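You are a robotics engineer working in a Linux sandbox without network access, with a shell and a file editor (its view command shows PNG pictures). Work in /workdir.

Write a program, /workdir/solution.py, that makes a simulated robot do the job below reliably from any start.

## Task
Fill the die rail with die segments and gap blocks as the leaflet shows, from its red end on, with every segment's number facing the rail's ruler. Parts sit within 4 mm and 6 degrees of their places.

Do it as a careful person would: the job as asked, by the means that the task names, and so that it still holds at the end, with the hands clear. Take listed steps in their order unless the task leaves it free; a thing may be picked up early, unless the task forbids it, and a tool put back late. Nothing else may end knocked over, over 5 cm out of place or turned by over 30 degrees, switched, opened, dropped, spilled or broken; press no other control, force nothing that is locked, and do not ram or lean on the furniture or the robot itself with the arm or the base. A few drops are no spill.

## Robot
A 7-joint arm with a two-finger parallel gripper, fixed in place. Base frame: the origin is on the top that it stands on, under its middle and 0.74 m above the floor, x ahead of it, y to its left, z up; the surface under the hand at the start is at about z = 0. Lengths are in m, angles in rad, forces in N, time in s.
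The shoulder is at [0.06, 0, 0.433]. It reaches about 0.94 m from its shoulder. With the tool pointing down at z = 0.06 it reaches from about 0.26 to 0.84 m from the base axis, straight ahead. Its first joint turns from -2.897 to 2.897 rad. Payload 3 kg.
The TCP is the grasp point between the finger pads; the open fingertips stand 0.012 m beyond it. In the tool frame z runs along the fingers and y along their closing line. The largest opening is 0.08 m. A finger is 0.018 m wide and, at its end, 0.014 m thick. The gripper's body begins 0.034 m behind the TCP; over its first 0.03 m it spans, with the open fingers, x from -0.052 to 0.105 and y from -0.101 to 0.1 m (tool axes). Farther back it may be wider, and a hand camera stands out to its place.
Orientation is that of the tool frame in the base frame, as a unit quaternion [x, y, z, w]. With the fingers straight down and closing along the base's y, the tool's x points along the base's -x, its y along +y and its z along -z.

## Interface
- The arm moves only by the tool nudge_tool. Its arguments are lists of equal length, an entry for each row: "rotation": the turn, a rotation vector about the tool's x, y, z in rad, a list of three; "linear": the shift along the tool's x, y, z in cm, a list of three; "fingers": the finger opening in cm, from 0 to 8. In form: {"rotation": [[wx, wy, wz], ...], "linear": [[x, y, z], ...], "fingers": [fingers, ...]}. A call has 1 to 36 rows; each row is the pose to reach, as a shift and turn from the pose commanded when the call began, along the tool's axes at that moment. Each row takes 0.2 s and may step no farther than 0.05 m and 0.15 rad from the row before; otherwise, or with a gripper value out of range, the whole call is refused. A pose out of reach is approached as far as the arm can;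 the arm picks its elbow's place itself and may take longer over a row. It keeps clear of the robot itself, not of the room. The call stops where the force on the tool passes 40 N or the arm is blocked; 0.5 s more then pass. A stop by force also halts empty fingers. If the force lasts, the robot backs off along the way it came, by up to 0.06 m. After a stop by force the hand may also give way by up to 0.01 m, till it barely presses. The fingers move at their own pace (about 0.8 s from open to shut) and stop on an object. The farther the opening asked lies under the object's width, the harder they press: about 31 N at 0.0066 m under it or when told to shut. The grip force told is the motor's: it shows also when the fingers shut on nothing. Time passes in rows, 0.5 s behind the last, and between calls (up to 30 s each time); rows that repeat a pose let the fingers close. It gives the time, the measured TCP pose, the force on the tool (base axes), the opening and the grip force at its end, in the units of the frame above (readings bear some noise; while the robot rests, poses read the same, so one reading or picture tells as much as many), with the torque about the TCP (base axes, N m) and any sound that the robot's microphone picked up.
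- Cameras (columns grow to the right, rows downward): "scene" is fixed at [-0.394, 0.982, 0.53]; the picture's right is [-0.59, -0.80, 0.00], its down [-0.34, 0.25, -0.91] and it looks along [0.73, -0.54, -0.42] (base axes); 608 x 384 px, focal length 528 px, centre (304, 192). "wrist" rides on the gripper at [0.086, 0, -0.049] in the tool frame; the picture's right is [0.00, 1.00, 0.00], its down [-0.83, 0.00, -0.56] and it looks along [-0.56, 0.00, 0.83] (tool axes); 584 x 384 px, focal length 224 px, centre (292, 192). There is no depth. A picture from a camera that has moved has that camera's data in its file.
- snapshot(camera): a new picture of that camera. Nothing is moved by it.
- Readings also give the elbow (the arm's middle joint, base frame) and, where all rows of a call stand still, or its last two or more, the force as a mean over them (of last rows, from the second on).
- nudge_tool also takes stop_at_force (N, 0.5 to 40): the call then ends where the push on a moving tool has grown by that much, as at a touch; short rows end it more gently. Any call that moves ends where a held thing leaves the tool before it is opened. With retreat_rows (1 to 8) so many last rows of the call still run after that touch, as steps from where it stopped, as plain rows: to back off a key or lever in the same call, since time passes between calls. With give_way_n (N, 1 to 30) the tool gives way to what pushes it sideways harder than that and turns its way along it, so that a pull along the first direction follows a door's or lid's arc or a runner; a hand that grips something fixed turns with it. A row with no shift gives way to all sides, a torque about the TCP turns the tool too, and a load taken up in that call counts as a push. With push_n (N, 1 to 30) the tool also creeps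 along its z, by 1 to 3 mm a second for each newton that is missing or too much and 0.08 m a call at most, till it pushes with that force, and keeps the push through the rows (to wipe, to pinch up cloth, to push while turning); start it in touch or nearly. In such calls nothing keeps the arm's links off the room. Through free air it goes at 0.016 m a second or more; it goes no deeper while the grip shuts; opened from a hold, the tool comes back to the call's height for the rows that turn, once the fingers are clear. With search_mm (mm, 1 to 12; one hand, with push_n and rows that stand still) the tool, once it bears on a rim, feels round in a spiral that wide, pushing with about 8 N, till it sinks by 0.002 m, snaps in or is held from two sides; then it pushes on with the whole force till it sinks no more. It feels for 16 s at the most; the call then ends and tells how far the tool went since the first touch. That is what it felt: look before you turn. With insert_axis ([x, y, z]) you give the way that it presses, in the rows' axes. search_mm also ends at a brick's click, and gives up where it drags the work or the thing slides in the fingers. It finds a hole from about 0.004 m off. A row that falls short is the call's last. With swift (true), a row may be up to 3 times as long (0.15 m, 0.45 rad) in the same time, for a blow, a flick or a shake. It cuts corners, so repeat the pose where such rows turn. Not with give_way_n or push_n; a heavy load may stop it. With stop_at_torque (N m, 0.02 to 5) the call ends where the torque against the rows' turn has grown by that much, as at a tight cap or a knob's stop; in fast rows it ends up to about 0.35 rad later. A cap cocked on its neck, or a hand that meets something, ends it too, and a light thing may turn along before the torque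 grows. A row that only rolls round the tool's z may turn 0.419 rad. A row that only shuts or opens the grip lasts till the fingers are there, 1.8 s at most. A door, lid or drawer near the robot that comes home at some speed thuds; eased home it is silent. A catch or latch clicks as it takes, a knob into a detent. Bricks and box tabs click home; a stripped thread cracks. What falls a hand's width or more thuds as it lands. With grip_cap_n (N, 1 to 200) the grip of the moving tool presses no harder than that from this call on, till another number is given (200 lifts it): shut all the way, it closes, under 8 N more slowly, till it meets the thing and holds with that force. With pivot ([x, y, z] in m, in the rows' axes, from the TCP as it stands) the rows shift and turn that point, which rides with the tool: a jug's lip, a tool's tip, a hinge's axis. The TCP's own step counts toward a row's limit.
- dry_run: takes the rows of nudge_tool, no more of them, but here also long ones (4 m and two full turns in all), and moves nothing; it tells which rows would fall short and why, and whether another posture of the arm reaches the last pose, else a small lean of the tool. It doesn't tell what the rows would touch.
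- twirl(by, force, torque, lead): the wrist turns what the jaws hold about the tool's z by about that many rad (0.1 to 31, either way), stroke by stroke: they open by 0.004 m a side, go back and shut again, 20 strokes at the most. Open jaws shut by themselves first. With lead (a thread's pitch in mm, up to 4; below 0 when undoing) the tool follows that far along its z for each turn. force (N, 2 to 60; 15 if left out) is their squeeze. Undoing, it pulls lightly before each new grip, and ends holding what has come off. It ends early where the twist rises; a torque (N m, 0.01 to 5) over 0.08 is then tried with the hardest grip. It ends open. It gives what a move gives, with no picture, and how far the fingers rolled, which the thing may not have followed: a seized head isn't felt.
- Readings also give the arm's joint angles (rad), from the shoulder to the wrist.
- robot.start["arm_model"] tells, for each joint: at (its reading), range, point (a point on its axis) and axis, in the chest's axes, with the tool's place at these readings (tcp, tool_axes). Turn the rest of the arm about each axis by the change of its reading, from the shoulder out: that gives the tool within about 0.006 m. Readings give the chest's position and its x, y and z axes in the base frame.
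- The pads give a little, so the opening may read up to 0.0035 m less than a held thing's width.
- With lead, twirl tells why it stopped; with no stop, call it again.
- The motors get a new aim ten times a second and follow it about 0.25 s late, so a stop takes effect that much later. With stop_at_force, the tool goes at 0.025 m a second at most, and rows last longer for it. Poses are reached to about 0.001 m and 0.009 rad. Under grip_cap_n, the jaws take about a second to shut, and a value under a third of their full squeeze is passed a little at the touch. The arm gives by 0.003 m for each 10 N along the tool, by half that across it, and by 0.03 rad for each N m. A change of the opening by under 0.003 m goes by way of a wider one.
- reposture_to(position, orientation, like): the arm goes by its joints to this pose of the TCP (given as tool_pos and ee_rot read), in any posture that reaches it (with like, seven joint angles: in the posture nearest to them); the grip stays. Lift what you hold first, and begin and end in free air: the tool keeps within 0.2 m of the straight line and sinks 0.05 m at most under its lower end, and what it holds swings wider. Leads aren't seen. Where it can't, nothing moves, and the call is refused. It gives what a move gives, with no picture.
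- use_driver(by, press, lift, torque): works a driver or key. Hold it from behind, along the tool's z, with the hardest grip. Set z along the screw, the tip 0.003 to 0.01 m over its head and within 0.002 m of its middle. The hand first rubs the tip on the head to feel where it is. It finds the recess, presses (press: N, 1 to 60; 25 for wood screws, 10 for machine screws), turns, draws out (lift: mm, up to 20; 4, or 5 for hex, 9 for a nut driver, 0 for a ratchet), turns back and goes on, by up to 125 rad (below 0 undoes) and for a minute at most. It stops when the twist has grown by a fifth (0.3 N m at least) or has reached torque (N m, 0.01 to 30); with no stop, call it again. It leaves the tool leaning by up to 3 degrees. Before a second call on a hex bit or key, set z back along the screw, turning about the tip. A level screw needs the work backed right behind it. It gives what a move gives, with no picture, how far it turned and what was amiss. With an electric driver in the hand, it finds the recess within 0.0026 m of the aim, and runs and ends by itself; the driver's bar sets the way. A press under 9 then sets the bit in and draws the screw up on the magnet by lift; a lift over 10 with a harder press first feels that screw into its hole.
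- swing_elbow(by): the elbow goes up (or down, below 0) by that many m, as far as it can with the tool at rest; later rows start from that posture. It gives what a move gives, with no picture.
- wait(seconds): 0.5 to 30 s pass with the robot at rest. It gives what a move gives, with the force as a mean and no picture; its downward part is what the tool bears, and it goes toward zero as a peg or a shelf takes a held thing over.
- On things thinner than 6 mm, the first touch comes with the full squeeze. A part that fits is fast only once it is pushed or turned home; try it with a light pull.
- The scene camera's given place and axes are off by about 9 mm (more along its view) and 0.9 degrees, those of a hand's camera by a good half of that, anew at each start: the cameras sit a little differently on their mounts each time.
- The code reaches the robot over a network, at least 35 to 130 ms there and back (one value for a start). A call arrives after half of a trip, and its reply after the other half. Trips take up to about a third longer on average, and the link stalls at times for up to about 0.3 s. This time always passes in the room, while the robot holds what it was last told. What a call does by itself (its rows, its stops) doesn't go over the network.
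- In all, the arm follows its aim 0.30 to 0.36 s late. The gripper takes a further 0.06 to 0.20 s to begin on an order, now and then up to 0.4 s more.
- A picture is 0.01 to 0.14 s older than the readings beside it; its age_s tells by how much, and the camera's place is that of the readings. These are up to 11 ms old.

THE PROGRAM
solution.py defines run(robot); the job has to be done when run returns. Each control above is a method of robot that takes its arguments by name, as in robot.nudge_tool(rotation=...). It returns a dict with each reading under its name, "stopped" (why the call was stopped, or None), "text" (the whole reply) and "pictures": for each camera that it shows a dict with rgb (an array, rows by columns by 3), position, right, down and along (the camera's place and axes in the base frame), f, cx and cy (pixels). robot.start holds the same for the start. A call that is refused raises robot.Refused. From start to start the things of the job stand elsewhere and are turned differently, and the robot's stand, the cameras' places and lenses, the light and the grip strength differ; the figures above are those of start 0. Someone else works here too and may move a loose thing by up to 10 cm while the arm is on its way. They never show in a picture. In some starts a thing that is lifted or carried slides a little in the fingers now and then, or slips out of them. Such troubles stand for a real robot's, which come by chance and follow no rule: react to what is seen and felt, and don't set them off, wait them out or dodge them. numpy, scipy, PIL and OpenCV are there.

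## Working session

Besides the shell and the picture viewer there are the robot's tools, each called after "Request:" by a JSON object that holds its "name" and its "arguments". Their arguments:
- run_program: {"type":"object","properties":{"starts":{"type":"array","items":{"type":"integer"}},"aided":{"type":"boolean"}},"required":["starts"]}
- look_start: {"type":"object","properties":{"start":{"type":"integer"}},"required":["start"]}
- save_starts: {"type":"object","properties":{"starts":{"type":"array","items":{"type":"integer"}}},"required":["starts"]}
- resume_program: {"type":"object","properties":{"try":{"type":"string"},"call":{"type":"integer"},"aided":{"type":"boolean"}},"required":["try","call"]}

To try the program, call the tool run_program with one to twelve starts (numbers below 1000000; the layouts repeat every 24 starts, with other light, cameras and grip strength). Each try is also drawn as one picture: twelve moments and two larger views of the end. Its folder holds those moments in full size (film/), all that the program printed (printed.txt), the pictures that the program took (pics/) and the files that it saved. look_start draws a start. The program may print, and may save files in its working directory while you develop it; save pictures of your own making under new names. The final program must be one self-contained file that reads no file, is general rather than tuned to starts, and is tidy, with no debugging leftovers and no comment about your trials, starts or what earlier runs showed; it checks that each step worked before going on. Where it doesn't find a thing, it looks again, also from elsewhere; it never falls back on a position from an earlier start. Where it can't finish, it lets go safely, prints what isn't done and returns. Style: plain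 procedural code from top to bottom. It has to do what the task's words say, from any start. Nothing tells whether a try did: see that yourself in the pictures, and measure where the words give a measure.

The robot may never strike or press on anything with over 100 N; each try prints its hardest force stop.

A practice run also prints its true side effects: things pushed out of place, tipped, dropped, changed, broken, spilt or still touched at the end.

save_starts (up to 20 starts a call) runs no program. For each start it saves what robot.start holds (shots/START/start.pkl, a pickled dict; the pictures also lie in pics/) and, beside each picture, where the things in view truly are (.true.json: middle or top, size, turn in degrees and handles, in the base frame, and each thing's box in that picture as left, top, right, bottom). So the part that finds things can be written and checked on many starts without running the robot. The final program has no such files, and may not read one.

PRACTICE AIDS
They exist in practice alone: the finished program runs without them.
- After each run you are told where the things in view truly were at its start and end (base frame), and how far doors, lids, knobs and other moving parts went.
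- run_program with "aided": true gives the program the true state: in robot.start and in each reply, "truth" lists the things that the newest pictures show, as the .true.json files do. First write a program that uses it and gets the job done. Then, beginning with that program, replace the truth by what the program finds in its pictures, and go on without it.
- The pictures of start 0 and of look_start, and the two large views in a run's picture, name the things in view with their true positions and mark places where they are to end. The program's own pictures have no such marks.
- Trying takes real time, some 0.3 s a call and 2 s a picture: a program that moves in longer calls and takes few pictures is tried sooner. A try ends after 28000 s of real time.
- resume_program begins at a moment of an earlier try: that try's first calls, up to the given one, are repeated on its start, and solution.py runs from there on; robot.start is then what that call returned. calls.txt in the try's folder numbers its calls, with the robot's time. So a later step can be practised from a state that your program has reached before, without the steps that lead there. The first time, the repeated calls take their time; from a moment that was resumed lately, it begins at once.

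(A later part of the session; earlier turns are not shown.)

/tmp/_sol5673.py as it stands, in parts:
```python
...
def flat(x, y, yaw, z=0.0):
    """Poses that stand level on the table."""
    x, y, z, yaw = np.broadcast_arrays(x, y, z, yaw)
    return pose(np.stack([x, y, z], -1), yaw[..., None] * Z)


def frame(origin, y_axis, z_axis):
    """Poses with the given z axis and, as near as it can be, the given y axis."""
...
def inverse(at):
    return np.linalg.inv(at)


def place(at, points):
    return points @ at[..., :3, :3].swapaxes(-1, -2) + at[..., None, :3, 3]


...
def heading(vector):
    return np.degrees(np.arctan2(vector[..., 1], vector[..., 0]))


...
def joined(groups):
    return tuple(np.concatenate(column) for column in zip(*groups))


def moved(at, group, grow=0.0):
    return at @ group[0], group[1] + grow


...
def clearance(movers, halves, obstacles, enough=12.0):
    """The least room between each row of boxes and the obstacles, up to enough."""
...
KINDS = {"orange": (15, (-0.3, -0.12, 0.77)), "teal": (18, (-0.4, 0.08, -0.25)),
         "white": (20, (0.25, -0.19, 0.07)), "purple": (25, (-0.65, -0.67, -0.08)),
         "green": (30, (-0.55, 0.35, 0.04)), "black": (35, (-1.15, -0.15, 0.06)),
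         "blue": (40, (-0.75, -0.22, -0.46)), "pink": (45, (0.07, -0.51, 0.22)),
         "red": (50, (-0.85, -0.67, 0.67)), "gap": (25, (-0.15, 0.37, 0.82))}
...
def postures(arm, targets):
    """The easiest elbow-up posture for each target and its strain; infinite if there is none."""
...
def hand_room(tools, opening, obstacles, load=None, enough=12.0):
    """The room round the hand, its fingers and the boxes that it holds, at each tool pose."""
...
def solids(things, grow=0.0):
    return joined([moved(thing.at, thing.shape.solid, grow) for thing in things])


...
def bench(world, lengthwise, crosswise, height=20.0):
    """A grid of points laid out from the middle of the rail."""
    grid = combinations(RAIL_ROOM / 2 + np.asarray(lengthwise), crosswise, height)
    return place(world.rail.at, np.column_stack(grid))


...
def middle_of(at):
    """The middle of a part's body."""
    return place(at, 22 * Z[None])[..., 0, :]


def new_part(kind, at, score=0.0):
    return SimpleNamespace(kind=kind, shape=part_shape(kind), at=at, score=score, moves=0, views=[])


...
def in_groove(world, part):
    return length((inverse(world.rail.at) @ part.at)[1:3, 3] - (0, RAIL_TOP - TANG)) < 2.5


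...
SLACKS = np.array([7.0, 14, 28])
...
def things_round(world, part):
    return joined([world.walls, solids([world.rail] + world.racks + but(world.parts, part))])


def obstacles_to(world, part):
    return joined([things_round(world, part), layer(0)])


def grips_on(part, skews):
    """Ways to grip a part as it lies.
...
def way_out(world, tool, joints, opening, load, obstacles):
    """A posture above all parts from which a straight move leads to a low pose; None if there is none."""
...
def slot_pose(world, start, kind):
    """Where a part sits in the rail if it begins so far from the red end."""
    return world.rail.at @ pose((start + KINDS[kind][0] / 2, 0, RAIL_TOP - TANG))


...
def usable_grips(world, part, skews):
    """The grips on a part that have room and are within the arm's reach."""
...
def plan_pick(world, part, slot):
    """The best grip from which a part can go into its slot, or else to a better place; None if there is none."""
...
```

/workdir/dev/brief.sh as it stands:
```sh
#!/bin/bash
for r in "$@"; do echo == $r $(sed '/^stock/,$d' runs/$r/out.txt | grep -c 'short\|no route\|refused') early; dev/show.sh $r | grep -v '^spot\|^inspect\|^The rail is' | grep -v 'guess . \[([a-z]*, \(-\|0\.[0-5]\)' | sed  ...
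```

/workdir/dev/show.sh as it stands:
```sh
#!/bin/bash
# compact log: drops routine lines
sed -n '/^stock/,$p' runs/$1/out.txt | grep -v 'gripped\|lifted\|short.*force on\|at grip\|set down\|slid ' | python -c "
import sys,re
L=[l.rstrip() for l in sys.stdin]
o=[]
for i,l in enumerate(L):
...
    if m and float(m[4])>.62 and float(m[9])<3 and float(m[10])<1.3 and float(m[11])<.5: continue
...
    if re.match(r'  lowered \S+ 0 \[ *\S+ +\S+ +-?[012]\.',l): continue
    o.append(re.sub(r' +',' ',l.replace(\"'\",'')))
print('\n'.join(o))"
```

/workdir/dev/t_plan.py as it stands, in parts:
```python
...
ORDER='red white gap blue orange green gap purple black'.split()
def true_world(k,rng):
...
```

Request:
{"name": "run_program", "arguments": {"starts": [150,151,152,153,155,156,157,159]}}

```text
start 150: the program ran to its end; ended at 734 s after 317 calls; force stops 0; side effects: none; picture: runs/020_start150/film.png
truly, at the start (base frame, m): red die segment middle [0.177, 0.418, 0.021], turned 35.0 degrees; white die segment middle [0.179, 0.354, 0.021], turned -11.0 degrees; gap block middle [0.316, 0.402, 0.015], turned 78.0 degrees; blue die segment middle [0.339, 0.061, 0.021], turned -150.0 degrees; orange die segment middle [0.299, 0.68, 0.021], turned -3.0 degrees; green die segment middle [0.284, -0.031, 0.021], turned -51.0 degrees; gap block middle [0.309, 0.123, 0.015], turned -33.0 degrees; purple die segment middle [0.055, 0.663, 0.021], turned 7.0 degrees; black die segment middle [0.174, 0.516, 0.021], turned 138.0 degrees; pink die segment middle [0.23, 0.64, 0.03], turned -90.0 degrees
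truly, at the end (base frame, m): red die segment middle [0.115, 0.509, 0.043], turned -90.0 degrees; white die segment middle [0.115, 0.474, 0.043], turned -90.0 degrees; gap block middle [0.115, 0.451, 0.037], turned -90.0 degrees; blue die segment middle [0.115, 0.419, 0.043], turned -90.0 degrees; orange die segment middle [0.115, 0.392, 0.043], turned -90.0 degrees; green die segment middle [0.115, 0.369, 0.043], turned -90.0 degrees; gap block middle [0.115, 0.342, 0.037], turned 90.0 degrees; purple die segment middle [0.115, 0.317, 0.043], turned -90.0 degrees; black die segment middle [0.115, 0.286, 0.043], turned -90.0 degrees; pink die segment middle [0.23, 0.64, 0.03], turned -90.0 degrees
confirm 3 [('black', 4.0, 0.79), ('black', 4.1, 0.79)]  shift 0.2 behind 0.1 -4.6
The rail is filled: red, white, gap, blue, orange, green, gap, purple, black
real 999 s, cpu 155 s, calls 318

start 151: the program ran to its end; ended at 1118 s after 516 calls; force stops 0; side effects: none; picture: runs/020_start151/film.png
truly, at the start (base frame, m): red die segment middle [0.292, 0.468, 0.021], turned 162.0 degrees; white die segment middle [0.048, 0.235, 0.021], turned 29.0 degrees; gap block middle [0.339, 0.778, 0.015], turned -30.0 degrees; blue die segment middle [0.381, 0.068, 0.021], turned 122.0 degrees; orange die segment middle [0.313, 0.637, 0.021], turned 176.0 degrees; gap block middle [0.394, -0.008, 0.015], turned -51.0 degrees; purple die segment middle [0.194, 0.375, 0.021], turned -113.0 degrees; black die segment middle [0.25, 0.373, 0.021], turned -91.0 degrees; leaflet middle [0.448, 0.364, 0.133], turned -93.0 degrees; pink die segment middle [0.23, 0.59, 0.03], turned -90.0 degrees
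truly, at the end (base frame, m): red die segment middle [0.115, 0.459, 0.043], turned -90.0 degrees; white die segment middle [0.115, 0.424, 0.043], turned -90.0 degrees; blue die segment middle [0.115, 0.369, 0.043], turned -90.0 degrees; orange die segment middle [0.115, 0.342, 0.043], turned -90.0 degrees; green die segment middle [0.115, 0.319, 0.043], turned -90.0 degrees; purple die segment middle [0.115, 0.267, 0.043], turned -90.0 degrees; black die segment middle [0.115, 0.236, 0.043], turned -90.0 degrees; leaflet middle [0.448, 0.364, 0.133], turned -93.0 degrees; pink die segment middle [0.23, 0.59, 0.03], turned -90.0 degrees
confirm 3 [('black', 3.6, 0.78), ('black', 3.9, 0.81)]  shift 0.2 behind 0.5 -3.5
The rail is filled: red, white, gap, blue, orange, green, gap, purple, black
real 1493 s, cpu 246 s, calls 517

start 152: the program ran to its end; ended at 641 s after 282 calls; force stops 0; side effects: none; picture: runs/020_start152/film.png
truly, at the start (base frame, m): red die segment middle [0.469, 0.168, 0.021], turned -149.0 degrees; white die segment middle [0.736, -0.232, 0.016], turned -35.0 degrees; gap block middle [0.266, -0.053, 0.015], turned 124.0 degrees; blue die segment middle [0.559, -0.168, 0.021], turned -59.0 degrees; orange die segment middle [0.485, -0.145, 0.021], turned -150.0 degrees; green die segment middle [0.605, -0.208, 0.03], turned 133.0 degrees; gap block middle [0.643, -0.407, 0.015], turned 100.0 degrees; purple die segment middle [0.693, -0.177, 0.021], turned -105.0 degrees; black die segment middle [0.578, -0.103, 0.021], turned 138.0 degrees; pink die segment middle [0.382, 0.014, 0.03], turned -45.0 degrees; leaflet middle [0.777, -0.043, 0.133], turned -39.0 degrees
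truly, at the end (base frame, m): red die segment middle [0.393, -0.16, 0.043], turned -45.0 degrees; white die segment middle [0.418, -0.184, 0.043], turned -45.0 degrees; gap block middle [0.511, -0.278, 0.037], turned 135.0 degrees; blue die segment middle [0.457, -0.223, 0.043], turned -45.0 degrees; orange die segment middle [0.476, -0.243, 0.043], turned -45.0 degrees; green die segment middle [0.492, -0.259, 0.043], turned -45.0 degrees; gap block middle [0.434, -0.2, 0.037], turned -45.0 degrees; purple die segment middle [0.529, -0.296, 0.043], turned -45.0 degrees; black die segment middle [0.55, -0.317, 0.043], turned -45.0 degrees; pink die segment middle [0.382, 0.014, 0.03], turned -45.0 degrees; leaflet middle [0.777, -0.043, 0.133], turned -39.0 degrees
confirm 2 [('black', 3.7, 0.72), ('black', 4.3, 0.71)]  shift 0.7 behind 0.4 -4.0
The rail is filled: red, white, gap, blue, orange, green, gap, purple, black
real 928 s, cpu 143 s, calls 283

start 153: the program ran to its end; ended at 826 s after 370 calls; force stops 0; side effects: none; picture: runs/020_start153/film.png
truly, at the start (base frame, m): red die segment middle [0.343, 0.65, 0.021], turned 153.0 degrees; white die segment middle [0.212, 0.334, 0.021], turned 56.0 degrees; gap block middle [0.133, 0.791, 0.015], turned -103.0 degrees; blue die segment middle [0.209, 0.164, 0.016], turned 118.0 degrees; orange die segment middle [0.35, 0.4, 0.021], turned 33.0 degrees; green die segment middle [0.206, 0.098, 0.016], turned 114.0 degrees; gap block middle [0.353, 0.095, 0.015], turned -148.0 degrees; purple die segment middle [0.085, 0.581, 0.021], turned -169.0 degrees; black die segment middle [0.283, 0.374, 0.021], turned 62.0 degrees; leaflet middle [0.502, 0.291, 0.133], turned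 -87.0 degrees; pink die segment middle [0.28, 0.64, 0.03], turned -90.0 degrees
truly, at the end (base frame, m): red die segment middle [0.165, 0.509, 0.043], turned -90.0 degrees; white die segment middle [0.165, 0.474, 0.043], turned -90.0 degrees; gap block middle [0.165, 0.341, 0.037], turned 90.0 degrees; blue die segment middle [0.165, 0.419, 0.043], turned -90.0 degrees; orange die segment middle [0.165, 0.391, 0.043], turned -90.0 degrees; green die segment middle [0.165, 0.369, 0.043], turned -90.0 degrees; gap block middle [0.165, 0.451, 0.037], turned -90.0 degrees; purple die segment middle [0.165, 0.316, 0.043], turned -90.0 degrees; black die segment middle [0.165, 0.286, 0.043], turned -90.0 degrees; leaflet middle [0.502, 0.291, 0.133], turned -87.0 degrees; pink die segment middle [0.28, 0.64, 0.03], turned -90.0 degrees
confirm 3 [('black', 3.0, 0.75), ('black', 3.0, 0.75)]  shift 0.3 behind 0.1 -2.9
The rail is filled: red, white, gap, blue, orange, green, gap, purple, black
real 1125 s, cpu 150 s, calls 371

start 155: the program ran to its end; ended at 890 s after 389 calls; force stops 0; side effects: none; picture: runs/020_start155/film.png
truly, at the start (base frame, m): red die segment middle [0.395, 0.549, 0.021], turned -165.0 degrees; white die segment middle [0.492, 0.016, 0.021], turned -144.0 degrees; gap block middle [0.279, 0.508, 0.015], turned 115.0 degrees; blue die segment middle [0.266, 0.364, 0.021], turned 114.0 degrees; orange die segment middle [0.264, 0.459, 0.016], turned -90.0 degrees; green die segment middle [0.366, 0.298, 0.021], turned 78.0 degrees; gap block middle [0.4, 0.214, 0.015], turned 114.0 degrees; purple die segment middle [0.383, 0.705, 0.021], turned 141.0 degrees; black die segment middle [0.513,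 -0.071, 0.021], turned -105.0 degrees; leaflet middle [0.574, 0.327, 0.133], turned -79.0 degrees; teal die segment middle [0.33, -0.08, 0.03], turned -90.0 degrees
truly, at the end (base frame, m): red die segment middle [0.215, 0.459, 0.043], turned -90.0 degrees; white die segment middle [0.215, 0.424, 0.043], turned -90.0 degrees; gap block middle [0.215, 0.291, 0.037], turned 90.0 degrees; blue die segment middle [0.215, 0.369, 0.043], turned -90.0 degrees; orange die segment middle [0.215, 0.341, 0.043], turned -90.0 degrees; green die segment middle [0.215, 0.319, 0.043], turned -90.0 degrees; purple die segment middle [0.215, 0.266, 0.043], turned -90.0 degrees; black die segment middle [0.215, 0.236, 0.043], turned -90.0 degrees; leaflet middle [0.574, 0.327, 0.133], turned -79.0 degrees; teal die segment middle [0.33, -0.08, 0.03], turned -90.0 degrees
confirm 2 [('black', 3.8, 0.75), ('black', 3.8, 0.75)]  shift 0.3 behind 0.0 -3.9
The rail is filled: red, white, gap, blue, orange, green, gap, purple, black
real 1178 s, cpu 168 s, calls 390

start 156: the program ran to its end; ended at 678 s after 301 calls; force stops 0; side effects: none; picture: runs/020_start156/film.png
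truly, at the start (base frame, m): red die segment middle [0.441, 0.618, 0.021], turned -32.0 degrees; white die segment middle [0.422, 0.013, 0.021], turned 97.0 degrees; gap block middle [0.161, 0.608, 0.015], turned -91.0 degrees; blue die segment middle [0.338, 0.338, 0.021], turned 66.0 degrees; orange die segment middle [0.379, 0.461, 0.021], turned 98.0 degrees; green die segment middle [0.401, 0.162, 0.021], turned 81.0 degrees; gap block middle [0.275, -0.072, 0.015], turned 144.0 degrees; purple die segment middle [0.284, 0.343, 0.021], turned -166.0 degrees; black die segment middle [0.411, -0.055, 0.016], turned -93.0 degrees; pink die segment middle [0.33, 0.59, 0.03], turned -90.0 degrees; leaflet middle [0.566, 0.31, 0.133], turned -81.0 degrees
truly, at the end (base frame, m): red die segment middle [0.215, 0.459, 0.043], turned -90.0 degrees; white die segment middle [0.215, 0.424, 0.043], turned -90.0 degrees; gap block middle [0.215, 0.402, 0.037], turned -90.0 degrees; blue die segment middle [0.215, 0.369, 0.043], turned -90.0 degrees; orange die segment middle [0.215, 0.342, 0.043], turned -90.0 degrees; green die segment middle [0.215, 0.319, 0.043], turned -90.0 degrees; gap block middle [0.215, 0.292, 0.037], turned -90.0 degrees; purple die segment middle [0.215, 0.267, 0.043], turned -90.0 degrees; black die segment middle [0.215, 0.236, 0.043], turned -90.0 degrees; pink die segment middle [0.33, 0.59, 0.03], turned -90.0 degrees; leaflet middle [0.566, 0.31, 0.133], turned -81.0 degrees
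confirm 2 [('black', 3.5, 0.68), ('black', 3.7, 0.68)]  shift 0.4 behind 0.3 -1.7
The rail is filled: red, white, gap, blue, orange, green, gap, purple, black
real 949 s, cpu 130 s, calls 302

start 157: the program ran to its end; ended at 651 s after 274 calls; force stops 0; side effects: none; picture: runs/020_start157/film.png
truly, at the start (base frame, m): red die segment middle [0.156, 0.708, 0.021], turned 82.0 degrees; white die segment middle [0.519, 0.15, 0.021], turned -29.0 degrees; gap block middle [0.235, 0.695, 0.015], turned -148.0 degrees; blue die segment middle [0.39, 0.658, 0.021], turned -114.0 degrees; orange die segment middle [0.142, 0.634, 0.021], turned 78.0 degrees; green die segment middle [0.295, 0.457, 0.021], turned -110.0 degrees; gap block middle [0.403, 0.121, 0.016], turned -71.0 degrees; purple die segment middle [0.401, 0.523, 0.021], turned 67.0 degrees; black die segment middle [0.263, 0.361, 0.021], turned 170.0 degrees
truly, at the end (base frame, m): red die segment middle [0.215, 0.559, 0.043], turned -90.0 degrees; white die segment middle [0.215, 0.524, 0.043], turned -90.0 degrees; gap block middle [0.215, 0.501, 0.037], turned 90.0 degrees; blue die segment middle [0.215, 0.469, 0.043], turned -90.0 degrees; orange die segment middle [0.215, 0.441, 0.043], turned -90.0 degrees; green die segment middle [0.215, 0.419, 0.043], turned -90.0 degrees; gap block middle [0.215, 0.391, 0.037], turned 90.0 degrees; purple die segment middle [0.215, 0.366, 0.043], turned -90.0 degrees; black die segment middle [0.215, 0.336, 0.043], turned -90.0 degrees
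confirm 2 [('black', 3.6, 0.82), ('black', 3.6, 0.82)]  shift 0.7 behind 0.0 -4.2
The rail is filled: red, white, gap, blue, orange, green, gap, purple, black
real 898 s, cpu 141 s, calls 275

start 159: the program ran to its end; ended at 1239 s after 537 calls; force stops 0; side effects: none; picture: runs/020_start159/film.png
truly, at the start (base frame, m): red die segment middle [0.274, 0.216, 0.021], turned -157.0 degrees; white die segment middle [0.684, 0.353, 0.016], turned 0.0 degrees; gap block middle [0.425, 0.342, 0.015], turned -133.0 degrees; blue die segment middle [0.351, 0.348, 0.016], turned -35.0 degrees; orange die segment middle [0.208, 0.358, 0.021], turned 171.0 degrees; green die segment middle [0.536, 0.226, 0.021], turned 42.0 degrees; gap block middle [0.77, 0.206, 0.015], turned 15.0 degrees; purple die segment middle [0.476, 0.331, 0.021], turned 177.0 degrees; black die segment middle [0.403, 0.232, 0.021], turned 38.0 degrees; leaflet middle [0.357, 0.509, 0.133], turned 4.0 degrees; pink die segment middle [0.16, 0.28, 0.03], turned 0.0 degrees
truly, at the end (base frame, m): red die segment middle [0.291, 0.165, 0.043], turned 0.0 degrees; white die segment middle [0.326, 0.165, 0.043], turned 0.0 degrees; gap block middle [0.348, 0.165, 0.037], turned 0.0 degrees; blue die segment middle [0.381, 0.165, 0.043], turned 0.0 degrees; orange die segment middle [0.408, 0.165, 0.043], turned 0.0 degrees; green die segment middle [0.431, 0.165, 0.043], turned 0.0 degrees; gap block middle [0.458, 0.165, 0.037], turned 0.0 degrees; purple die segment middle [0.483, 0.165, 0.043], turned 0.0 degrees; black die segment middle [0.514, 0.165, 0.043], turned 0.0 degrees; leaflet middle [0.357, 0.509, 0.133], turned 4.0 degrees; pink die segment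 middle [0.16, 0.28, 0.03], turned 0.0 degrees
confirm 4 [('black', 2.7, 0.7), ('black', 2.9, 0.7)]  shift 0.7 behind 0.2 -3.6
The rail is filled: red, white, gap, blue, orange, green, gap, purple, black
real 1680 s, cpu 284 s, calls 538
```

View /workdir/runs/020_start151/film.png

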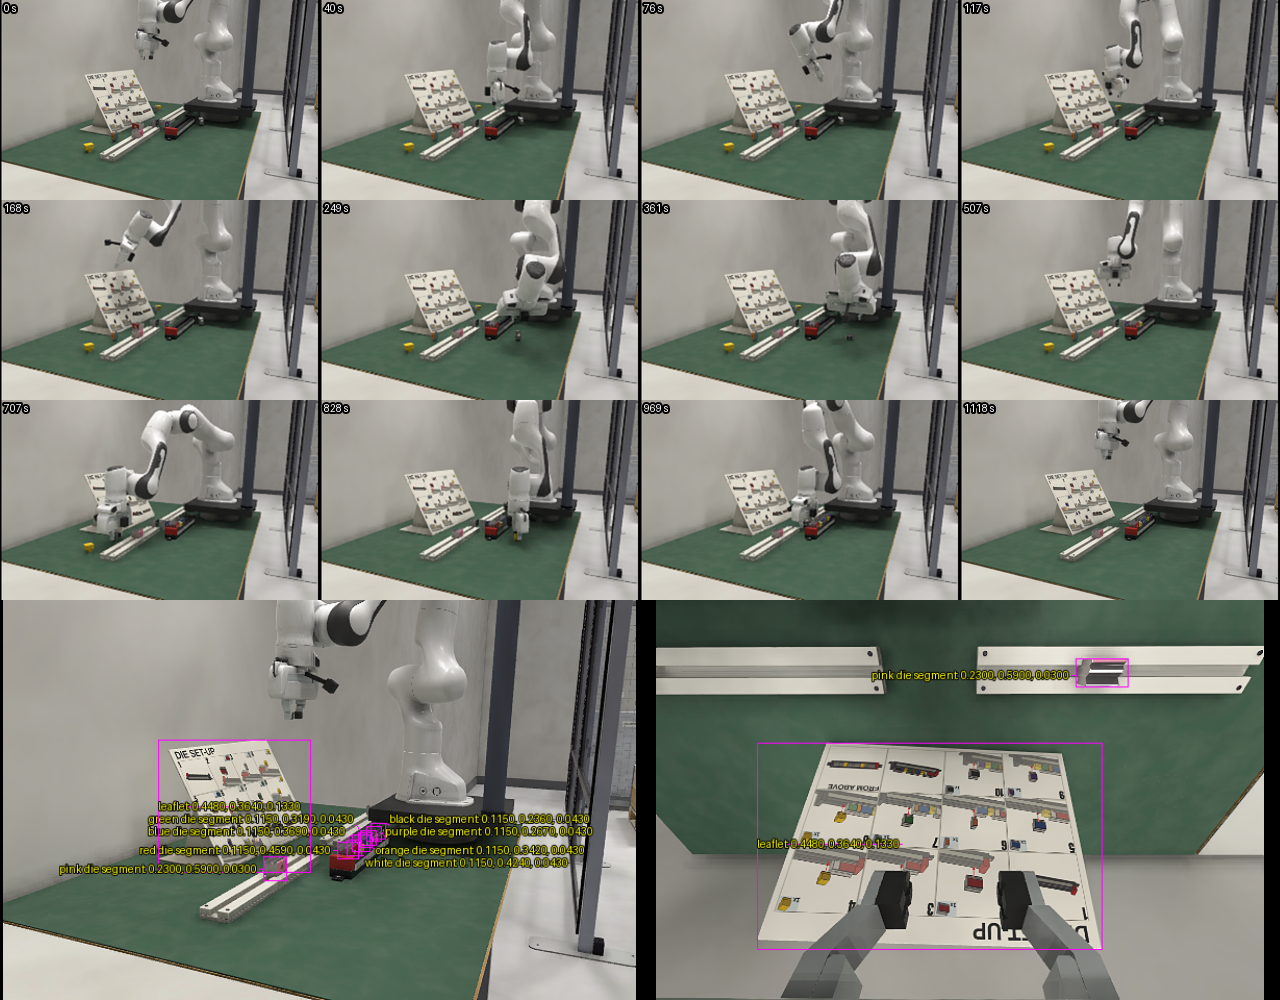

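```bash
cd /workdir; dev/brief.sh 020_start151 020_start159 020_start155 020_start153
```

```text
== 020_start151 0 early
stock 28
0 red Y t0 rail 0 @89 | 1 white X t40 mat 0 @105 | 1 white Y t0 rail 0 @120 |  short 9.5 the held thing left the tool @ 128
 abandon 0.0
 guess 2 [(white, 6.3, 0.78, 14.0, ), (teal, 6.2, 0.75, 13.6, )] [ 10. -50. 10.] 0.0
 guess 3 [(white, 6.6, 0.73, 13.9, ), (teal, 6.3, 0.72, 13.5, )] [ 11. -50. 10.] 0.0
 guess 4 [(white, 6.4, 0.74, 13.8, ), (teal, 6.1, 0.68, 12.9, )] [ 11. -50. 10.] 0.0
 guess 5 [(white, 6.5, 0.74, 14.4, ), (teal, 6.2, 0.69, 12.0, )] [ 11. -50. 10.] 0.0
1 white Y t0 mat 0 @145 |  in hand [-0.5 0. -0.6] [ 0. -0.3 0. ] 0.9 0.58
1 white Y t30 mat 0 @160 |  confirm 1 [(white, 6.1, 0.62), (white, 6.2, 0.62)] shift 0.7 behind 0.1 -1.3
 in hand [-0.5 0. -1.5] [-0. -4.3 0. ] 4.0 0.59
1 white Y t0 rail 0 @176 | 2 gap Y t0 rail 0 @194 |  guess 2 [(teal, 3.1, 0.83, 11.4, ), (orange, 2.2, 0.73, 8.5, )] [564. 115. 31.] 1.0
2 gap Y t0 rail 0 @207 | 3 blue Y t0 rail 0 @231 |  abandon 0.1
 guess 2 [(blue, 9.9, 0.63, 18.6, ), (blue, 7.0, 0.63, 13.3, )] [414. 214. 16.] 0.0
3 blue X t30 mat 0 @259 |  pick failed 14.6
 guess 2 [(blue, 9.4, 0.72, 18.7, ), (blue, 8.8, 0.53, 12.6, L)] [434. 221. 16.] 0.0
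3 blue X t30 mat 0 @283 |  in hand [-2.6 0. 1.5] [ 0. 4.4 -0. ] 4.0 0.68
3 blue Y t0 rail 0 @312 | 4 orange Y t0 rail 0 @329 | 5 green Y t40 rail 4 @349 | 6 gap X t30 mat 0 @370 | 6 gap Y t0 rail 0 @392 |  in hand [0.4 0. 7.4] [ 0. -2.9 -0. ] 8.2 0.7
7 purple Y t10 rail 0 @411 | 8 black Y t20 rail 0 @427 |  abandon 0.0
 guess 2 [(black, 10.3, 0.55, 17.7, ), (black, 11.2, 0.59, 17.1, )] [141. 87. 16.] 0.0
 guess 3 [(black, 10.8, 0.59, 18.7, ), (black, 11.9, 0.63, 18.2, )] [142. 87. 16.] 0.0
 guess 4 [(black, 10.3, 0.61, 18.6, ), (black, 11.5, 0.64, 17.8, )] [142. 86. 16.] 0.0
 guess 5 [(black, 10.1, 0.56, 18.0, ), (black, 11.2, 0.6, 17.3, )] [142. 86. 16.] 0.0
8 black Z t0 mat 0 @451 |  confirm 1 [(black, 8.1, 0.58), (black, 8.1, 0.58)] shift 0.4 behind 0.0 -1.8
 confirm 1 [(black, 7.9, 0.62), (black, 7.9, 0.64)] shift 0.2 behind 0.2 -1.5
8 black X t30 mat 0 @467 |  in hand [-2.8 0. 1.1] [-0. 1.9 0. ] 3.4 0.81
8 black Y t20 rail 0 @483 |  in hand [ 0.3 0. -0.6] [ 0. -0.1 -0. ] 0.7 0.52
 confirm: no view

== 020_start159 0 early
stock 24
0 red X t0 mat 0 @62 | 0 red Y t10 rail 0 @77 | 1 white X t0 mat 0 @93 | 1 white X t30 mat 0 @113 |  confirm 1 [(white, 6.6, 0.56), (white, 6.6, 0.56)] shift 1.1 behind 0.0 -4.1
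 in hand [-2.1 0. 0.4] [-0. 5.1 -0. ] 3.3 0.76
 short 9.5 stopped in row 15: the held thing left the tool @ 123
 abandon 0.0
 guess 2 [(white, 6.9, 0.64, 16.7, ), (white, 6.8, 0.59, 12.7, )] [ 187. -102. 16.] 0.0
1 white X t0 mat 0 @135 | 1 white X t30 mat 0 @150 |  confirm 1 [(white, 6.6, 0.62), (white, 6.6, 0.62)] shift 0.2 behind 0.2 -3.5
 short 14.8 the held thing left the tool @ 157
 abandon 0.0
 guess 2 [(white, 3.0, 0.3, 4.7, L), (white, 2.8, 0.27, 4.2, L)] [ 54. -61. 21.] 0.9
 guess 3 [(white, 7.5, 0.78, 15.3, ), (teal, 7.2, 0.77, 13.9, )] [ 43. -57. 10.] 0.0
1 white Y t30 rail 0 @171 |  in hand [-2.7 -0. -0.1] [-0. 0.3 0. ] 2.7 0.77
2 gap Y t0 rail 0 @189 |  short 0.3 the held thing left the tool @ 198
 abandon 0.0
 guess 2 [(gap, 6.5, 0.87, 15.2, ), (gap, 5.2, 0.48, 10.0, )] [407. 57. 22.] 1.0
2 gap Y t0 rail 0 @212 | 3 blue X t10 mat 0 @229 |  short 0.6 the held thing left the tool @ 235
 abandon 0.0
 guess 2 [(blue, 9.1, 0.69, 18.6, ), (blue, 8.5, 0.61, 13.1, L)] [134. 148. 16.] 0.0
3 blue X t0 mat 0 @244 |  short 37.0 stopped in row 9: the held thing left the tool @ 255
 abandon 0.3
 guess 2 [(blue, 11.2, 0.66, 20.5, ), (blue, 9.7, 0.54, 14.7, )] [ 296. -179. 16.] 0.0
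3 blue X t30 mat 0 @265 |  in hand [-1.5 0. 0.1] [0. 3.7 0. ] 2.4 0.8
3 blue Y t0 rail 0 @282 | 4 orange X t0 mat 0 @299 |  abandon 0.0
 guess 2 [(orange, 6.9, 0.74, 14.3, ), (teal, 6.8, 0.67, 12.5, )] [ 4. 211. 8.] 0.0
4 orange Z t10 mat 0 @325 |  pick failed 0.0
 guess 2 [(orange, 7.8, 0.72, 14.5, ), (orange, 6.8, 0.67, 13.5, )] [-64. 196. 9.] 0.0
 guess 3 [(orange, 7.5, 0.75, 14.4, ), (orange, 6.5, 0.67, 13.2, )] [-64. 196. 8.] 0.0
 guess 4 [(orange, 7.3, 0.72, 13.8, ), (orange, 6.2, 0.66, 12.8, )] [-64. 197. 8.] 0.0
 guess 5 [(orange, 7.1, 0.72, 13.8, ), (orange, 6.2, 0.65, 12.7, )] [-64. 197. 8.] 0.0
4 orange Y t0 mat 0 @347 |  in hand [-3.6 0. 0.1] [ 0. 0.3 -0. ] 3.6 0.78
 confirm 1 [(orange, 4.0, 0.83), (orange, 5.1, 0.86)] shift 2.6 behind 1.4 -1.3
4 orange Y t30 mat 0 @369 |  in hand [-2.3 0. 1.6] [ 0. 6. -0.] 3.8 0.78
 confirm 1 [(orange, 3.6, 0.83), (orange, 4.1, 0.83)] shift 3.2 behind 0.5 -1.5
 confirm 3 [(orange, 3.2, 0.72), (orange, 4.0, 0.72)] shift 4.1 behind 0.8 -2.8
 guess 3 [(orange, 4.1, 0.72, 11.3, ), (teal, 3.2, 0.61, 8.3, )] [ 207. -111. 22.] 1.0
4 orange Y t0 rail 0 @388 | 5 green Y t0 rail 0 @403 | 6 gap Y t0 rail 0 @418 |  in hand [-0. -0. 1.2] [ 0. -3.4 0. ] 3.0 0.78
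7 purple Y t0 rail 0 @435 |  short 11.0 stopped in row 10: the held thing left the tool @ 440
 pick failed 0.0
 guess 2 [(purple, 7.7, 0.67, 14.4, ), (purple, 6.6, 0.61, 11.6, )] [175. 170. 13.] 0.0
7 purple Y t10 mat 0 @451 |  short 11.1 stopped in row 10: the held thing left the tool @ 456
 pick failed 0.0
 guess 2 [(purple, 6.4, 0.6, 12.3, ), (purple, 5.3, 0.53, 10.6, )] [177. 165. 13.] 0.0
7 purple Y t10 mat 0 @463 | 7 purple Y t30 mat 0 @480 |  confirm 1 [(purple, 6.1, 0.54), (purple, 6.1, 0.54)] shift 1.0 behind 0.0 -1.2
7 purple Y t0 rail 0 @496 | 8 black Y t0 rail 0 @512 | 
== 020_start155 0 early
stock 30
0 red Y t0 rail 0 @87 | 1 white Y t0 rail 0 @104 | 2 gap Y t0 rail 0 @124 | 3 blue X t20 mat 0 @141 |  in hand [-2.1 0. 0.8] [-0. -2.7 -0. ] 3.9 0.62
3 blue Y t0 rail 0 @157 |  throat [3.5 0.1 7. ] [ 0.4 0.2 -2.1]
4 orange X t0 mat 0 @174 | 4 orange X t30 mat 0 @189 | 4 orange Y t0 rail 0 @204 | 5 green Y t0 rail 0 @221 |  short 0.3 the held thing left the tool @ 227
 abandon 0.0
 guess 2 [(green, 7.3, 0.63, 13.6, ), (green, 6.2, 0.55, 11.8, )] [179. 66. 15.] 0.0
5 green Y t0 mat 0 @242 | 5 green Y t30 mat 0 @262 |  confirm 1 [(green, 7.2, 0.61), (green, 7.2, 0.61)] shift 0.1 behind 0.0 -2.0
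5 green Y t0 rail 0 @277 | 6 gap X t0 mat 0 @298 |  in hand [-4.1 0. 1. ] [-0. -0.6 0. ] 4.5 0.72
 confirm 1 [(gap, 5.7, 0.9), (gap, 6.0, 0.9)] shift 3.1 behind 0.3 0.0
 confirm 3 [(gap, 5.8, 0.85), (gap, 6.1, 0.87)] shift 3.7 behind 0.4 0.1
 guess 3 [(gap, 6.1, 0.87, 14.9, ), (gap, 4.6, 0.51, 9.7, )] [ -42. -164. 22.] 1.0
6 gap Y t0 rail 0 @319 | 7 purple Y t10 rail 0 @338 | 8 black Y t10 rail 0 @360 |  throat [ 2. -0.3 4.5] [ 1.4 -0.1 -2.9]

== 020_start153 0 early
stock 26
0 red Y t0 rail 0 @76 | 1 white X t0 mat 0 @96 | 1 white Y t0 rail 0 @113 | 2 gap Y t0 rail 0 @128 |  throat [ 4. -0.1 6.1] [-1.2 1. -0.4]
3 blue X t20 mat 0 @149 | 3 blue X t0 mat 0 @167 | 3 blue X t30 mat 0 @181 |  in hand [-0.4 0. -0.3] [-0. 3.5 -0. ] 1.6 0.81
3 blue Y t0 rail 0 @197 | 4 orange Y t10 rail 0 @214 | 5 green X t30 mat 0 @230 |  in hand [ 0. 0. -2.3] [ 0. -2.7 -0. ] 3.3 0.65
 confirm 1 [(green, 8.5, 0.62), (green, 8.6, 0.69)] shift 0.3 behind 0.9 -4.1
5 green X t0 mat 0 @250 | 5 green X t50 mat 0 @265 | 5 green Y t0 rail 0 @285 |  throat [3.9 0.1 7.3] [-0.6 0.3 -2.3]
6 gap Y t10 rail 0 @304 |  throat [3.7 0.2 7.2] [-0.4 -0.7 -0.3]
7 purple Y t0 rail 0 @326 | 8 black Y t0 rail 0 @344 | 
```

```bash
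cd /workdir; ls runs/020_start151/pics | tail -8; cat dev/lib.py dev/t_plan2.py; cat dev/show.sh
```

```text
563_wrist.json
563_wrist.png
567_wrist.json
567_wrist.png
569_wrist.json
569_wrist.png
571_wrist.json
571_wrist.png
import pickle,glob,json,sys,time,os
import numpy as np
np.set_printoptions(precision=2,suppress=True,linewidth=170)
def source(upto='z'):
    return ''.join(open(f).read() for f in sorted(glob.glob('/workdir/src/*.py')) if os.path.basename(f)[0]<=upto)
def load_src(g,upto='z'):
    open('/tmp/_sol%d.py'%os.getpid(),'w').write(source(upto))
    exec(compile(source(upto),'/tmp/_sol%d.py'%os.getpid(),'exec'),g)
def log_of(run): return pickle.load(open(f'/workdir/runs/{run}/log.pkl','rb'))
def pics_of(log): return [r['pictures'][k['camera']] for n,k,r in log if n=='snapshot']
def truth_of(log):
    th={}
    for n,k,r in log:
        if isinstance(r,dict):
            for t in r.get('truth') or []: th[t['name'],tuple(np.round(t['centre'],2))]=t
    return list(th.values())
WIDE={int(d.split('start')[1])%24:d.split('/')[-1] for p in('011','012','013') for d in glob.glob(f'/workdir/runs/{p}_*')}
import sys;sys.argv+=['']*0
from t_plan import *
def perturb(w,part,rng):
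    for _ in range(200):
        a=rng.uniform(0,6.3);r=rng.uniform(30,100);rest=part.shape.rests[rng.choice(8,p=[.25,.25,.25,.07,.07,.03,.03,.05])]
        at=flat(part.at[0,3]+r*np.cos(a),part.at[1,3]+r*np.sin(a),rng.uniform(0,360))@rest
        b=moved(at,part.shape.solid)
        if clearance(b[0][None],b[1],things_round(w,part))[0]>3: part.at=at;return
def go(w,goal):
    t=time.time();r=route(w,goal);w.joints=goal;w.slow=max(w.slow,time.time()-t);return '' if r is not None else ' NOROUTE'
for k in eval(sys.argv[1]):
    rng=np.random.default_rng(k);w=true_world(k%24,rng)
    if w is None: continue
    w.failed_grips=[];w.slow=0;start=0;done=[];out=[];t0=time.time();n=0
    w.joints=postures(w.arm,frame(bench(w,0,0,250)[0],w.rail.at[:3,1],-Z)[None])[0][0]
    for kind in ORDER:
        c=[p for p in w.parts if p.kind==kind and not any(p is d for d in done)]
        if not c: start+=KINDS[kind][0];continue
        part=c[0];slot=slot_pose(w,start,kind);steps=[]
        if rng.random()<.5: perturb(w,part,rng)
        where=place(inverse(w.rail.at),middle_of(part.at)[None])[0].round(),part.at[2,:3].round(1),int(length(part.at[:2,3]))
        for _ in range(5):
            pl=plan_pick(w,part,slot);n+=1
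            if pl is None: steps.append('NONE');break
            w.held=None;w.opening=pl.opening;a=go(w,pl.above);w.held,w.hold,w.gap=part,pl.hold,pl.width;b=go(w,pl.landing.above)
            steps.append(describe(part,pl)+a+b.lower());part.at=pl.landing.at;part.moves+=1
            if pl.landing.slot is not None: break
        part.at=slot;done.append(part);start+=KINDS[kind][0]
        if len(steps)>3 or 'NO' in ''.join(steps).upper(): out.append(kind+str(where).replace('array','')+': '+', '.join(steps))
    print(k,'%.0fs'%(time.time()-t0),n,'slow %.1f'%w.slow,' | '.join(out),flush=True)
#!/bin/bash
# compact log: drops routine lines
sed -n '/^stock/,$p' runs/$1/out.txt | grep -v 'gripped\|lifted\|short.*force on\|at grip\|set down\|slid ' | python -c "
import sys,re
L=[l.rstrip() for l in sys.stdin]
o=[]
for i,l in enumerate(L):
    m=re.match(r\"  confirm (\d) \[\('(\w+)', (\S+), (\S+)\), \('(\w+)', (\S+), (\S+)\)\] (rival)? shift (\S+) behind (\S+) (\S+)\",l)
    if m and float(m[4])>.62 and float(m[9])<3 and float(m[10])<1.3 and float(m[11])<.5: continue
    m=re.match(r'  in hand \[(.*?)\] \[(.*?)\] \S+ (\S+)',l)
    if m and max(abs(float(x)) for x in (m[1]+' '+m[2]).split())<2.5 and float(m[3])>.58: continue
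    if re.match(r'  lowered \S+ 0 \[ *\S+ +\S+ +-?[012]\.',l): continue
    o.append(re.sub(r' +',' ',l.replace(\"'\",'')))
print('\n'.join(o))"
```

View /workdir/runs/020_start151/pics/567_wrist.png

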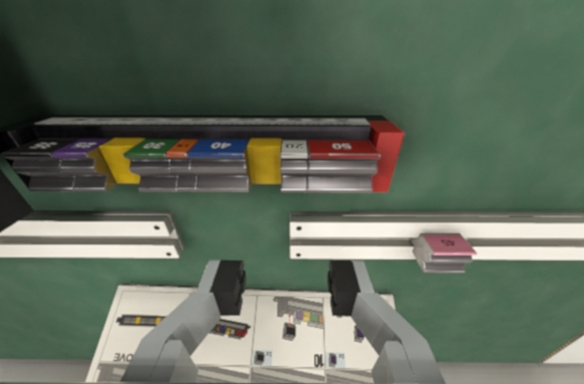

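```bash
cd /workdir; cat dev/t_plan.py; cp solution.py dev/sol_020.py; mkdir -p dev/src_020; cp src/* dev/src_020/
```

```text
from lib import *
load_src(globals());exec(open('dev/draw.py').read())
ORDER='red white gap blue orange green gap purple black'.split()
def true_world(k,rng):
    log=log_of(WIDE[k]);tr=true_fixtures(log);w=SimpleNamespace(arm=arm_from(log[0][2]),held=None,opening=80.,floor=PARTS_TOP)
    if tr is None or tr[3] is None: return None
    w.rail=SimpleNamespace(shape=RAIL,at=tr[0]);w.racks=[SimpleNamespace(shape=RACK,at=a) for a in tr[1:3]];w.leaflet=SimpleNamespace(shape=LEAFLET,at=tr[3]);set_walls(w)
    w.parts=[]
    for t in truth_of(log):
        if t['name']=='leaflet': continue
        p=true_part(t,rng.choice([-1,1]));
        if all(length(p.at[:3,3]-q.at[:3,3])>1 and (p.kind!=q.kind or p.kind=='gap') for q in w.parts): w.parts.append(new_part(p.kind,p.at))
    note(w,log[0][2]);return w
def describe(part,pl):
    T=part.at@pl.grip;ax='XYZ'[np.abs(pl.hold[1,:3]).argmax()];sk=length(turn_of(pl.grip@pl.hold))
    return '%s%.0f%s%s%s c%.1f'%(ax,np.degrees(np.arccos(-T[2,2])),' skew%.0f'%sk if sk>1 else '',' op%.0f'%(pl.opening-pl.width) if pl.opening-pl.width<10 else '',('>rail'+(' drop%.0f/%.0f'%(pl.landing.drop,np.degrees(np.arccos(min(pl.landing.at[2,2],1)))) if pl.landing.drop else '')) if pl.landing.slot is not None else ('>up' if pl.landing.at[2,2]>.9 else '>lie'),pl.cost)
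if __name__=='__main__':
  for k in eval(sys.argv[1]):
    rng=np.random.default_rng(k);w=true_world(k,rng)
    if w is None: print(k,'no truth');continue
    start=0;done=[];out=[];t0=time.time()
    for kind in ORDER:
        c=[p for p in w.parts if p.kind==kind and not any(p is d for d in done)]
        if not c: out.append(kind+' missing');start+=KINDS[kind][0];continue
        part=c[0];slot=slot_pose(w,start,kind);steps=[]
        for _ in range(4):
            pl=plan_pick(w,part,slot)
            if pl is None: steps.append('NONE');break
            steps.append(describe(part,pl));part.at=pl.landing.at;part.moves+=1
            if pl.landing.slot is not None: break
        part.at=slot;done.append(part);start+=KINDS[kind][0]
        if len(steps)>1 or 'NONE' in steps or pl.cost>1.8: out.append(kind+': '+', '.join(steps))
    print(k,'%.0fs'%(time.time()-t0),' | '.join(out),flush=True)
```

```bash
cd /workdir; cat > dev/t_mc.py <<'EOF'
from t_plan import *
def setup(seed):
    rng=np.random.default_rng(seed);w=true_world(int(rng.integers(24)),rng)
    if w is None: return None
    w.failed_grips=[];start=0;done=[];idx=int(rng.integers(9));w.fixtures=[w.rail,w.leaflet]+w.racks
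    for i,kind in enumerate(ORDER[:idx+1]):
        c=[p for p in w.parts if p.kind==kind and not any(p is d for d in done)]
        if not c: c=[new_part(kind,np.eye(4))];w.parts+=c
        part=c[0];slot=slot_pose(w,start,kind);old=part.at
        part.at=slot;done.append(part);start+=KINDS[kind][0]
    for _ in range(500):
        rest=part.shape.rests[rng.choice(8,p=[.12,.27,.27,.11,.11,.03,.03,.06])]
        if rng.random()<.6: xy=place(w.rail.at,np.array([[rng.uniform(-60,330),rng.uniform(-110,150),0]]))[0]
        else:
            u=rng.random();xy=u*old[:3,3]+(1-u)*slot[:3,3]+rng.normal(0,40,3)
        at=flat(xy[0],xy[1],rng.uniform(0,360))@rest;b=moved(at,part.shape.solid)
        if clearance(b[0][None],b[1],things_round(w,part))[0]>0: part.at=at;break
    w.joints=postures(w.arm,frame(bench(w,0,0,250)[0],w.rail.at[:3,1],-Z)[None])[0][0]
    return w,part,slot,idx
def where(w,part):
    return part.kind,place(inverse(w.rail.at),middle_of(part.at)[None])[0].round(),'up',part.at[2,:3].round(1),'yaw',int(heading((inverse(w.rail.at)@part.at)[:3,0 if abs(part.at[2,0])<.5 else 1])),'base',middle_of(part.at)[:2].round()
if __name__=='__main__':
    n=0
    for seed in eval(sys.argv[1]):
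        s=setup(seed)
        if s is None: continue
        w,part,slot,idx=s;n+=1;t=time.time()
        if plan_pick(w,part,slot) is None:
            loose=[p for p in w.parts if p.kind in ORDER and not in_groove(w,p)]
            others=w.parts;w.parts=[p for p in others if p is part or not any(p is q for q in loose)]
            print(seed,idx,*where(w,part),'alone:',plan_pick(w,part,slot) is not None,flush=True)
    print('n',n)
EOF
export OMP_NUM_THREADS=1 OPENBLAS_NUM_THREADS=1
(PYTHONPATH=dev timeout 560 python dev/t_mc.py 'range(0,250)' > /tmp/mc0.txt 2>&1 &  PYTHONPATH=dev timeout 560 python dev/t_mc.py 'range(250,500)' > /tmp/mc1.txt 2>&1; wait); cat /tmp/mc0.txt /tmp/mc1.txt
```

```text
Traceback (most recent call last):
  File "/workdir/dev/t_mc.py", line 1, in <module>
    from t_plan import *
  File "/workdir/dev/t_plan.py", line 2, in <module>
    load_src(globals());exec(open('dev/draw.py').read())
    ~~~~~~~~^^^^^^^^^^^
  File "/workdir/dev/lib.py", line 8, in load_src
    exec(compile(source(upto),'/tmp/_sol%d.py'%os.getpid(),'exec'),g)
    ~~~~^^^^^^^^^^^^^^^^^^^^^^^^^^^^^^^^^^^^^^^^^^^^^^^^^^^^^^^^^^^^^
  File "/tmp/_sol6159.py", line 14, in <module>
    import cv2
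ModuleNotFoundError: No module named 'cv2'
Traceback (most recent call last):
  File "/workdir/dev/t_mc.py", line 1, in <module>
    from t_plan import *
  File "/workdir/dev/t_plan.py", line 2, in <module>
    load_src(globals());exec(open('dev/draw.py').read())
    ~~~~~~~~^^^^^^^^^^^
  File "/workdir/dev/lib.py", line 8, in load_src
    exec(compile(source(upto),'/tmp/_sol%d.py'%os.getpid(),'exec'),g)
    ~~~~^^^^^^^^^^^^^^^^^^^^^^^^^^^^^^^^^^^^^^^^^^^^^^^^^^^^^^^^^^^^^
  File "/tmp/_sol6158.py", line 14, in <module>
    import cv2
ModuleNotFoundError: No module named 'cv2'
```

```bash
cd /workdir; export OMP_NUM_THREADS=1 OPENBLAS_NUM_THREADS=1
(timeout 560 python dev/t_mc.py 'range(0,250)' > /tmp/mc0.txt 2>&1 &  timeout 560 python dev/t_mc.py 'range(250,500)' > /tmp/mc1.txt 2>&1; wait); cat /tmp/mc0.txt /tmp/mc1.txt
```

```text
0 4 orange [225. -64.   8.] up [1. 0. 0.] yaw 130 base [151. 259.] alone: False
1 2 gap [86. 45. 13.] up [-1.  0.  0.] yaw 127 base [260. 398.] alone: False
7 8 black [ 2. 49. 20.] up [ 0.  0. -1.] yaw 150 base [598. 296.] alone: False
16 2 gap [248. -60.  13.] up [1. 0. 0.] yaw 70 base [155. 236.] alone: False
26 8 black [293. -47.  18.] up [1. 0. 0.] yaw 150 base [168. 191.] alone: False
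47 7 purple [121.  61.  20.] up [ 0.  0. -1.] yaw -26 base [ 463. -226.] alone: False
56 2 gap [156. 142.  19.] up [0.  0.8 0.7] yaw 78 base [ 586. -152.] alone: True
60 2 gap [65. 67.  8.] up [ 0.  0. -1.] yaw 97 base [282. 369.] alone: False
69 6 gap [212. -42.   8.] up [ 0.  0. -1.] yaw 84 base [322. -73.] alone: False
76 2 gap [ 76. -61.   8.] up [ 0.  0. -1.] yaw 110 base [154. 508.] alone: False
89 1 white [299. -70.  19.] up [0.  0.8 0.7] yaw 0 base [145. 185.] alone: False
92 2 gap [193. -96.   8.] up [ 0.  0. -1.] yaw 90 base [119. 191.] alone: False
101 8 black [321. -51.  18.] up [1. 0. 0.] yaw 109 base [ 64. 163.] alone: False
105 6 gap [83. 53. 13.] up [-1.  0.  0.] yaw -54 base [168. 451.] alone: True
113 8 black [158.  91.  20.] up [ 0.  0. -1.] yaw -89 base [206. 376.] alone: False
266 1 white [276. -50.  19.] up [ 0.  -0.8  0.7] yaw -86 base [115. 258.] alone: False
286 7 purple [237. -72.  16.] up [0. 1. 0.] yaw -51 base [ 43. 247.] alone: False
299 4 orange [183. -75.   8.] up [1. 0. 0.] yaw -14 base [ 90. 301.] alone: False
313 2 gap [ 301. -109.   19.] up [0.  0.8 0.7] yaw -58 base [  6. 183.] alone: False
320 1 white [321. -34.  16.] up [ 0. -1.  0.] yaw -75 base [ 81. 163.] alone: False
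337 5 green [331. -32.  22.] up [0. 0. 1.] yaw 120 base [ 83. 153.] alone: False
351 0 red [-268.  179.   16.] up [ 0. -1.  0.] yaw 88 base [ 802. -394.] alone: False
363 5 green [207.  44.  20.] up [ 0.  0. -1.] yaw -7 base [ 377. -209.] alone: False
367 7 purple [216.  63.  20.] up [ 0.  0. -1.] yaw -58 base [278. 268.] alone: False
374 2 gap [ 64. -46.   8.] up [ 0.  0. -1.] yaw 100 base [ 470. -119.] alone: False
375 8 black [312. -87.  20.] up [ 0.  0. -1.] yaw 48 base [ 28. 222.] alone: False
377 5 green [309. -73.  15.] up [1. 0. 0.] yaw 166 base [ 92. 175.] alone: False
```

```bash
cd /workdir; cat > dev/t_mc2.py <<'EOF'
from t_mc import *
for seed in eval(sys.argv[1]):
    w,part,slot,idx=setup(seed);out=[]
    for skews in ((0.,),(-12.,12,-25,25)):
        tools,holds,widths,cost=grips_on(part,skews)
        around=joined([obstacles_to(w,part),solids([part])])
        room=np.max([hand_room(tools,np.minimum(widths+s,80),around,enough=6) for s in SLACKS],0)
        g=usable_grips(w,part,skews);ok=np.isfinite(g.costs)
        n=0
        for i in np.nonzero(ok)[0][:200:10]:
            load=moved(inverse(g.tools[i])@part.at,part.shape.solid)
            n+=way_out(w,g.tools[i],g.joints[i],g.openings[i],load,obstacles_to(w,part)) is not None
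        out.append((len(tools),int((room>1.5).sum()),int(ok.sum()),n))
    print(seed,*where(w,part),out,flush=True)
EOF
export OMP_NUM_THREADS=1 OPENBLAS_NUM_THREADS=1
(python dev/t_mc2.py '[0,1,7,16,26,47,56,60,69,76,89,92,101,105]' > /tmp/mc0.txt 2>&1 &  python dev/t_mc2.py '[113,266,286,299,313,320,337,351,363,367,374,375,377]' > /tmp/mc1.txt 2>&1; wait); cat /tmp/mc0.txt /tmp/mc1.txt
```

```text
0 orange [225. -64.   8.] up [1. 0. 0.] yaw 130 base [151. 259.] [(2188, 0, 0, 0), (8752, 0, 0, 0)]
1 gap [86. 45. 13.] up [-1.  0.  0.] yaw 127 base [260. 398.] [(2614, 0, 0, 0), (10456, 0, 0, 0)]
7 black [ 2. 49. 20.] up [ 0.  0. -1.] yaw 150 base [598. 296.] [(4696, 4, 4, 1), (18784, 364, 364, 20)]
16 gap [248. -60.  13.] up [1. 0. 0.] yaw 70 base [155. 236.] [(2614, 0, 0, 0), (10456, 0, 0, 0)]
26 black [293. -47.  18.] up [1. 0. 0.] yaw 150 base [168. 191.] [(3796, 0, 0, 0), (15184, 0, 0, 0)]
47 purple [121.  61.  20.] up [ 0.  0. -1.] yaw -26 base [ 463. -226.] [(4148, 414, 414, 20), (16592, 823, 823, 20)]
56 gap [156. 142.  19.] up [0.  0.8 0.7] yaw 78 base [ 586. -152.] [(1664, 0, 0, 0), (6656, 0, 0, 0)]
60 gap [65. 67.  8.] up [ 0.  0. -1.] yaw 97 base [282. 369.] [(3116, 70, 70, 7), (12464, 118, 118, 12)]
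69 gap [212. -42.   8.] up [ 0.  0. -1.] yaw 84 base [322. -73.] [(3118, 78, 78, 6), (12472, 81, 79, 6)]
76 gap [ 76. -61.   8.] up [ 0.  0. -1.] yaw 110 base [154. 508.] [(3116, 182, 182, 7), (12464, 522, 522, 13)]
89 white [299. -70.  19.] up [0.  0.8 0.7] yaw 0 base [145. 185.] [(2202, 0, 0, 0), (8808, 0, 0, 0)]
92 gap [193. -96.   8.] up [ 0.  0. -1.] yaw 90 base [119. 191.] [(3118, 0, 0, 0), (12472, 0, 0, 0)]
101 black [321. -51.  18.] up [1. 0. 0.] yaw 109 base [ 64. 163.] [(3796, 0, 0, 0), (15184, 0, 0, 0)]
105 gap [83. 53. 13.] up [-1.  0.  0.] yaw -54 base [168. 451.] [(2614, 0, 0, 0), (10456, 0, 0, 0)]
113 black [158.  91.  20.] up [ 0.  0. -1.] yaw -89 base [206. 376.] [(4696, 774, 774, 18), (18784, 2165, 2161, 20)]
266 white [276. -50.  19.] up [ 0.  -0.8  0.7] yaw -86 base [115. 258.] [(2202, 0, 0, 0), (8808, 0, 0, 0)]
286 purple [237. -72.  16.] up [0. 1. 0.] yaw -51 base [ 43. 247.] [(3198, 0, 0, 0), (12792, 0, 0, 0)]
299 orange [183. -75.   8.] up [1. 0. 0.] yaw -14 base [ 90. 301.] [(2188, 0, 0, 0), (8752, 9, 8, 0)]
313 gap [ 301. -109.   19.] up [0.  0.8 0.7] yaw -58 base [  6. 183.] [(1664, 0, 0, 0), (6656, 0, 0, 0)]
320 white [321. -34.  16.] up [ 0. -1.  0.] yaw -75 base [ 81. 163.] [(3017, 0, 0, 0), (12068, 0, 0, 0)]
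337 green [331. -32.  22.] up [0. 0. 1.] yaw 120 base [ 83. 153.] [(4552, 0, 0, 0), (18208, 0, 0, 0)]
351 red [-268.  179.   16.] up [ 0. -1.  0.] yaw 88 base [ 802. -394.] [(3734, 860, 0, 0), (14936, 2385, 0, 0)]
363 green [207.  44.  20.] up [ 0.  0. -1.] yaw -7 base [ 377. -209.] [(4552, 388, 388, 20), (18208, 461, 461, 20)]
367 purple [216.  63.  20.] up [ 0.  0. -1.] yaw -58 base [278. 268.] [(4148, 15, 15, 2), (16592, 168, 168, 17)]
374 gap [ 64. -46.   8.] up [ 0.  0. -1.] yaw 100 base [ 470. -119.] [(3116, 99, 99, 10), (12464, 197, 197, 20)]
375 black [312. -87.  20.] up [ 0.  0. -1.] yaw 48 base [ 28. 222.] [(4696, 0, 0, 0), (18784, 0, 0, 0)]
377 green [309. -73.  15.] up [1. 0. 0.] yaw 166 base [ 92. 175.] [(3574, 0, 0, 0), (14296, 0, 0, 0)]
```

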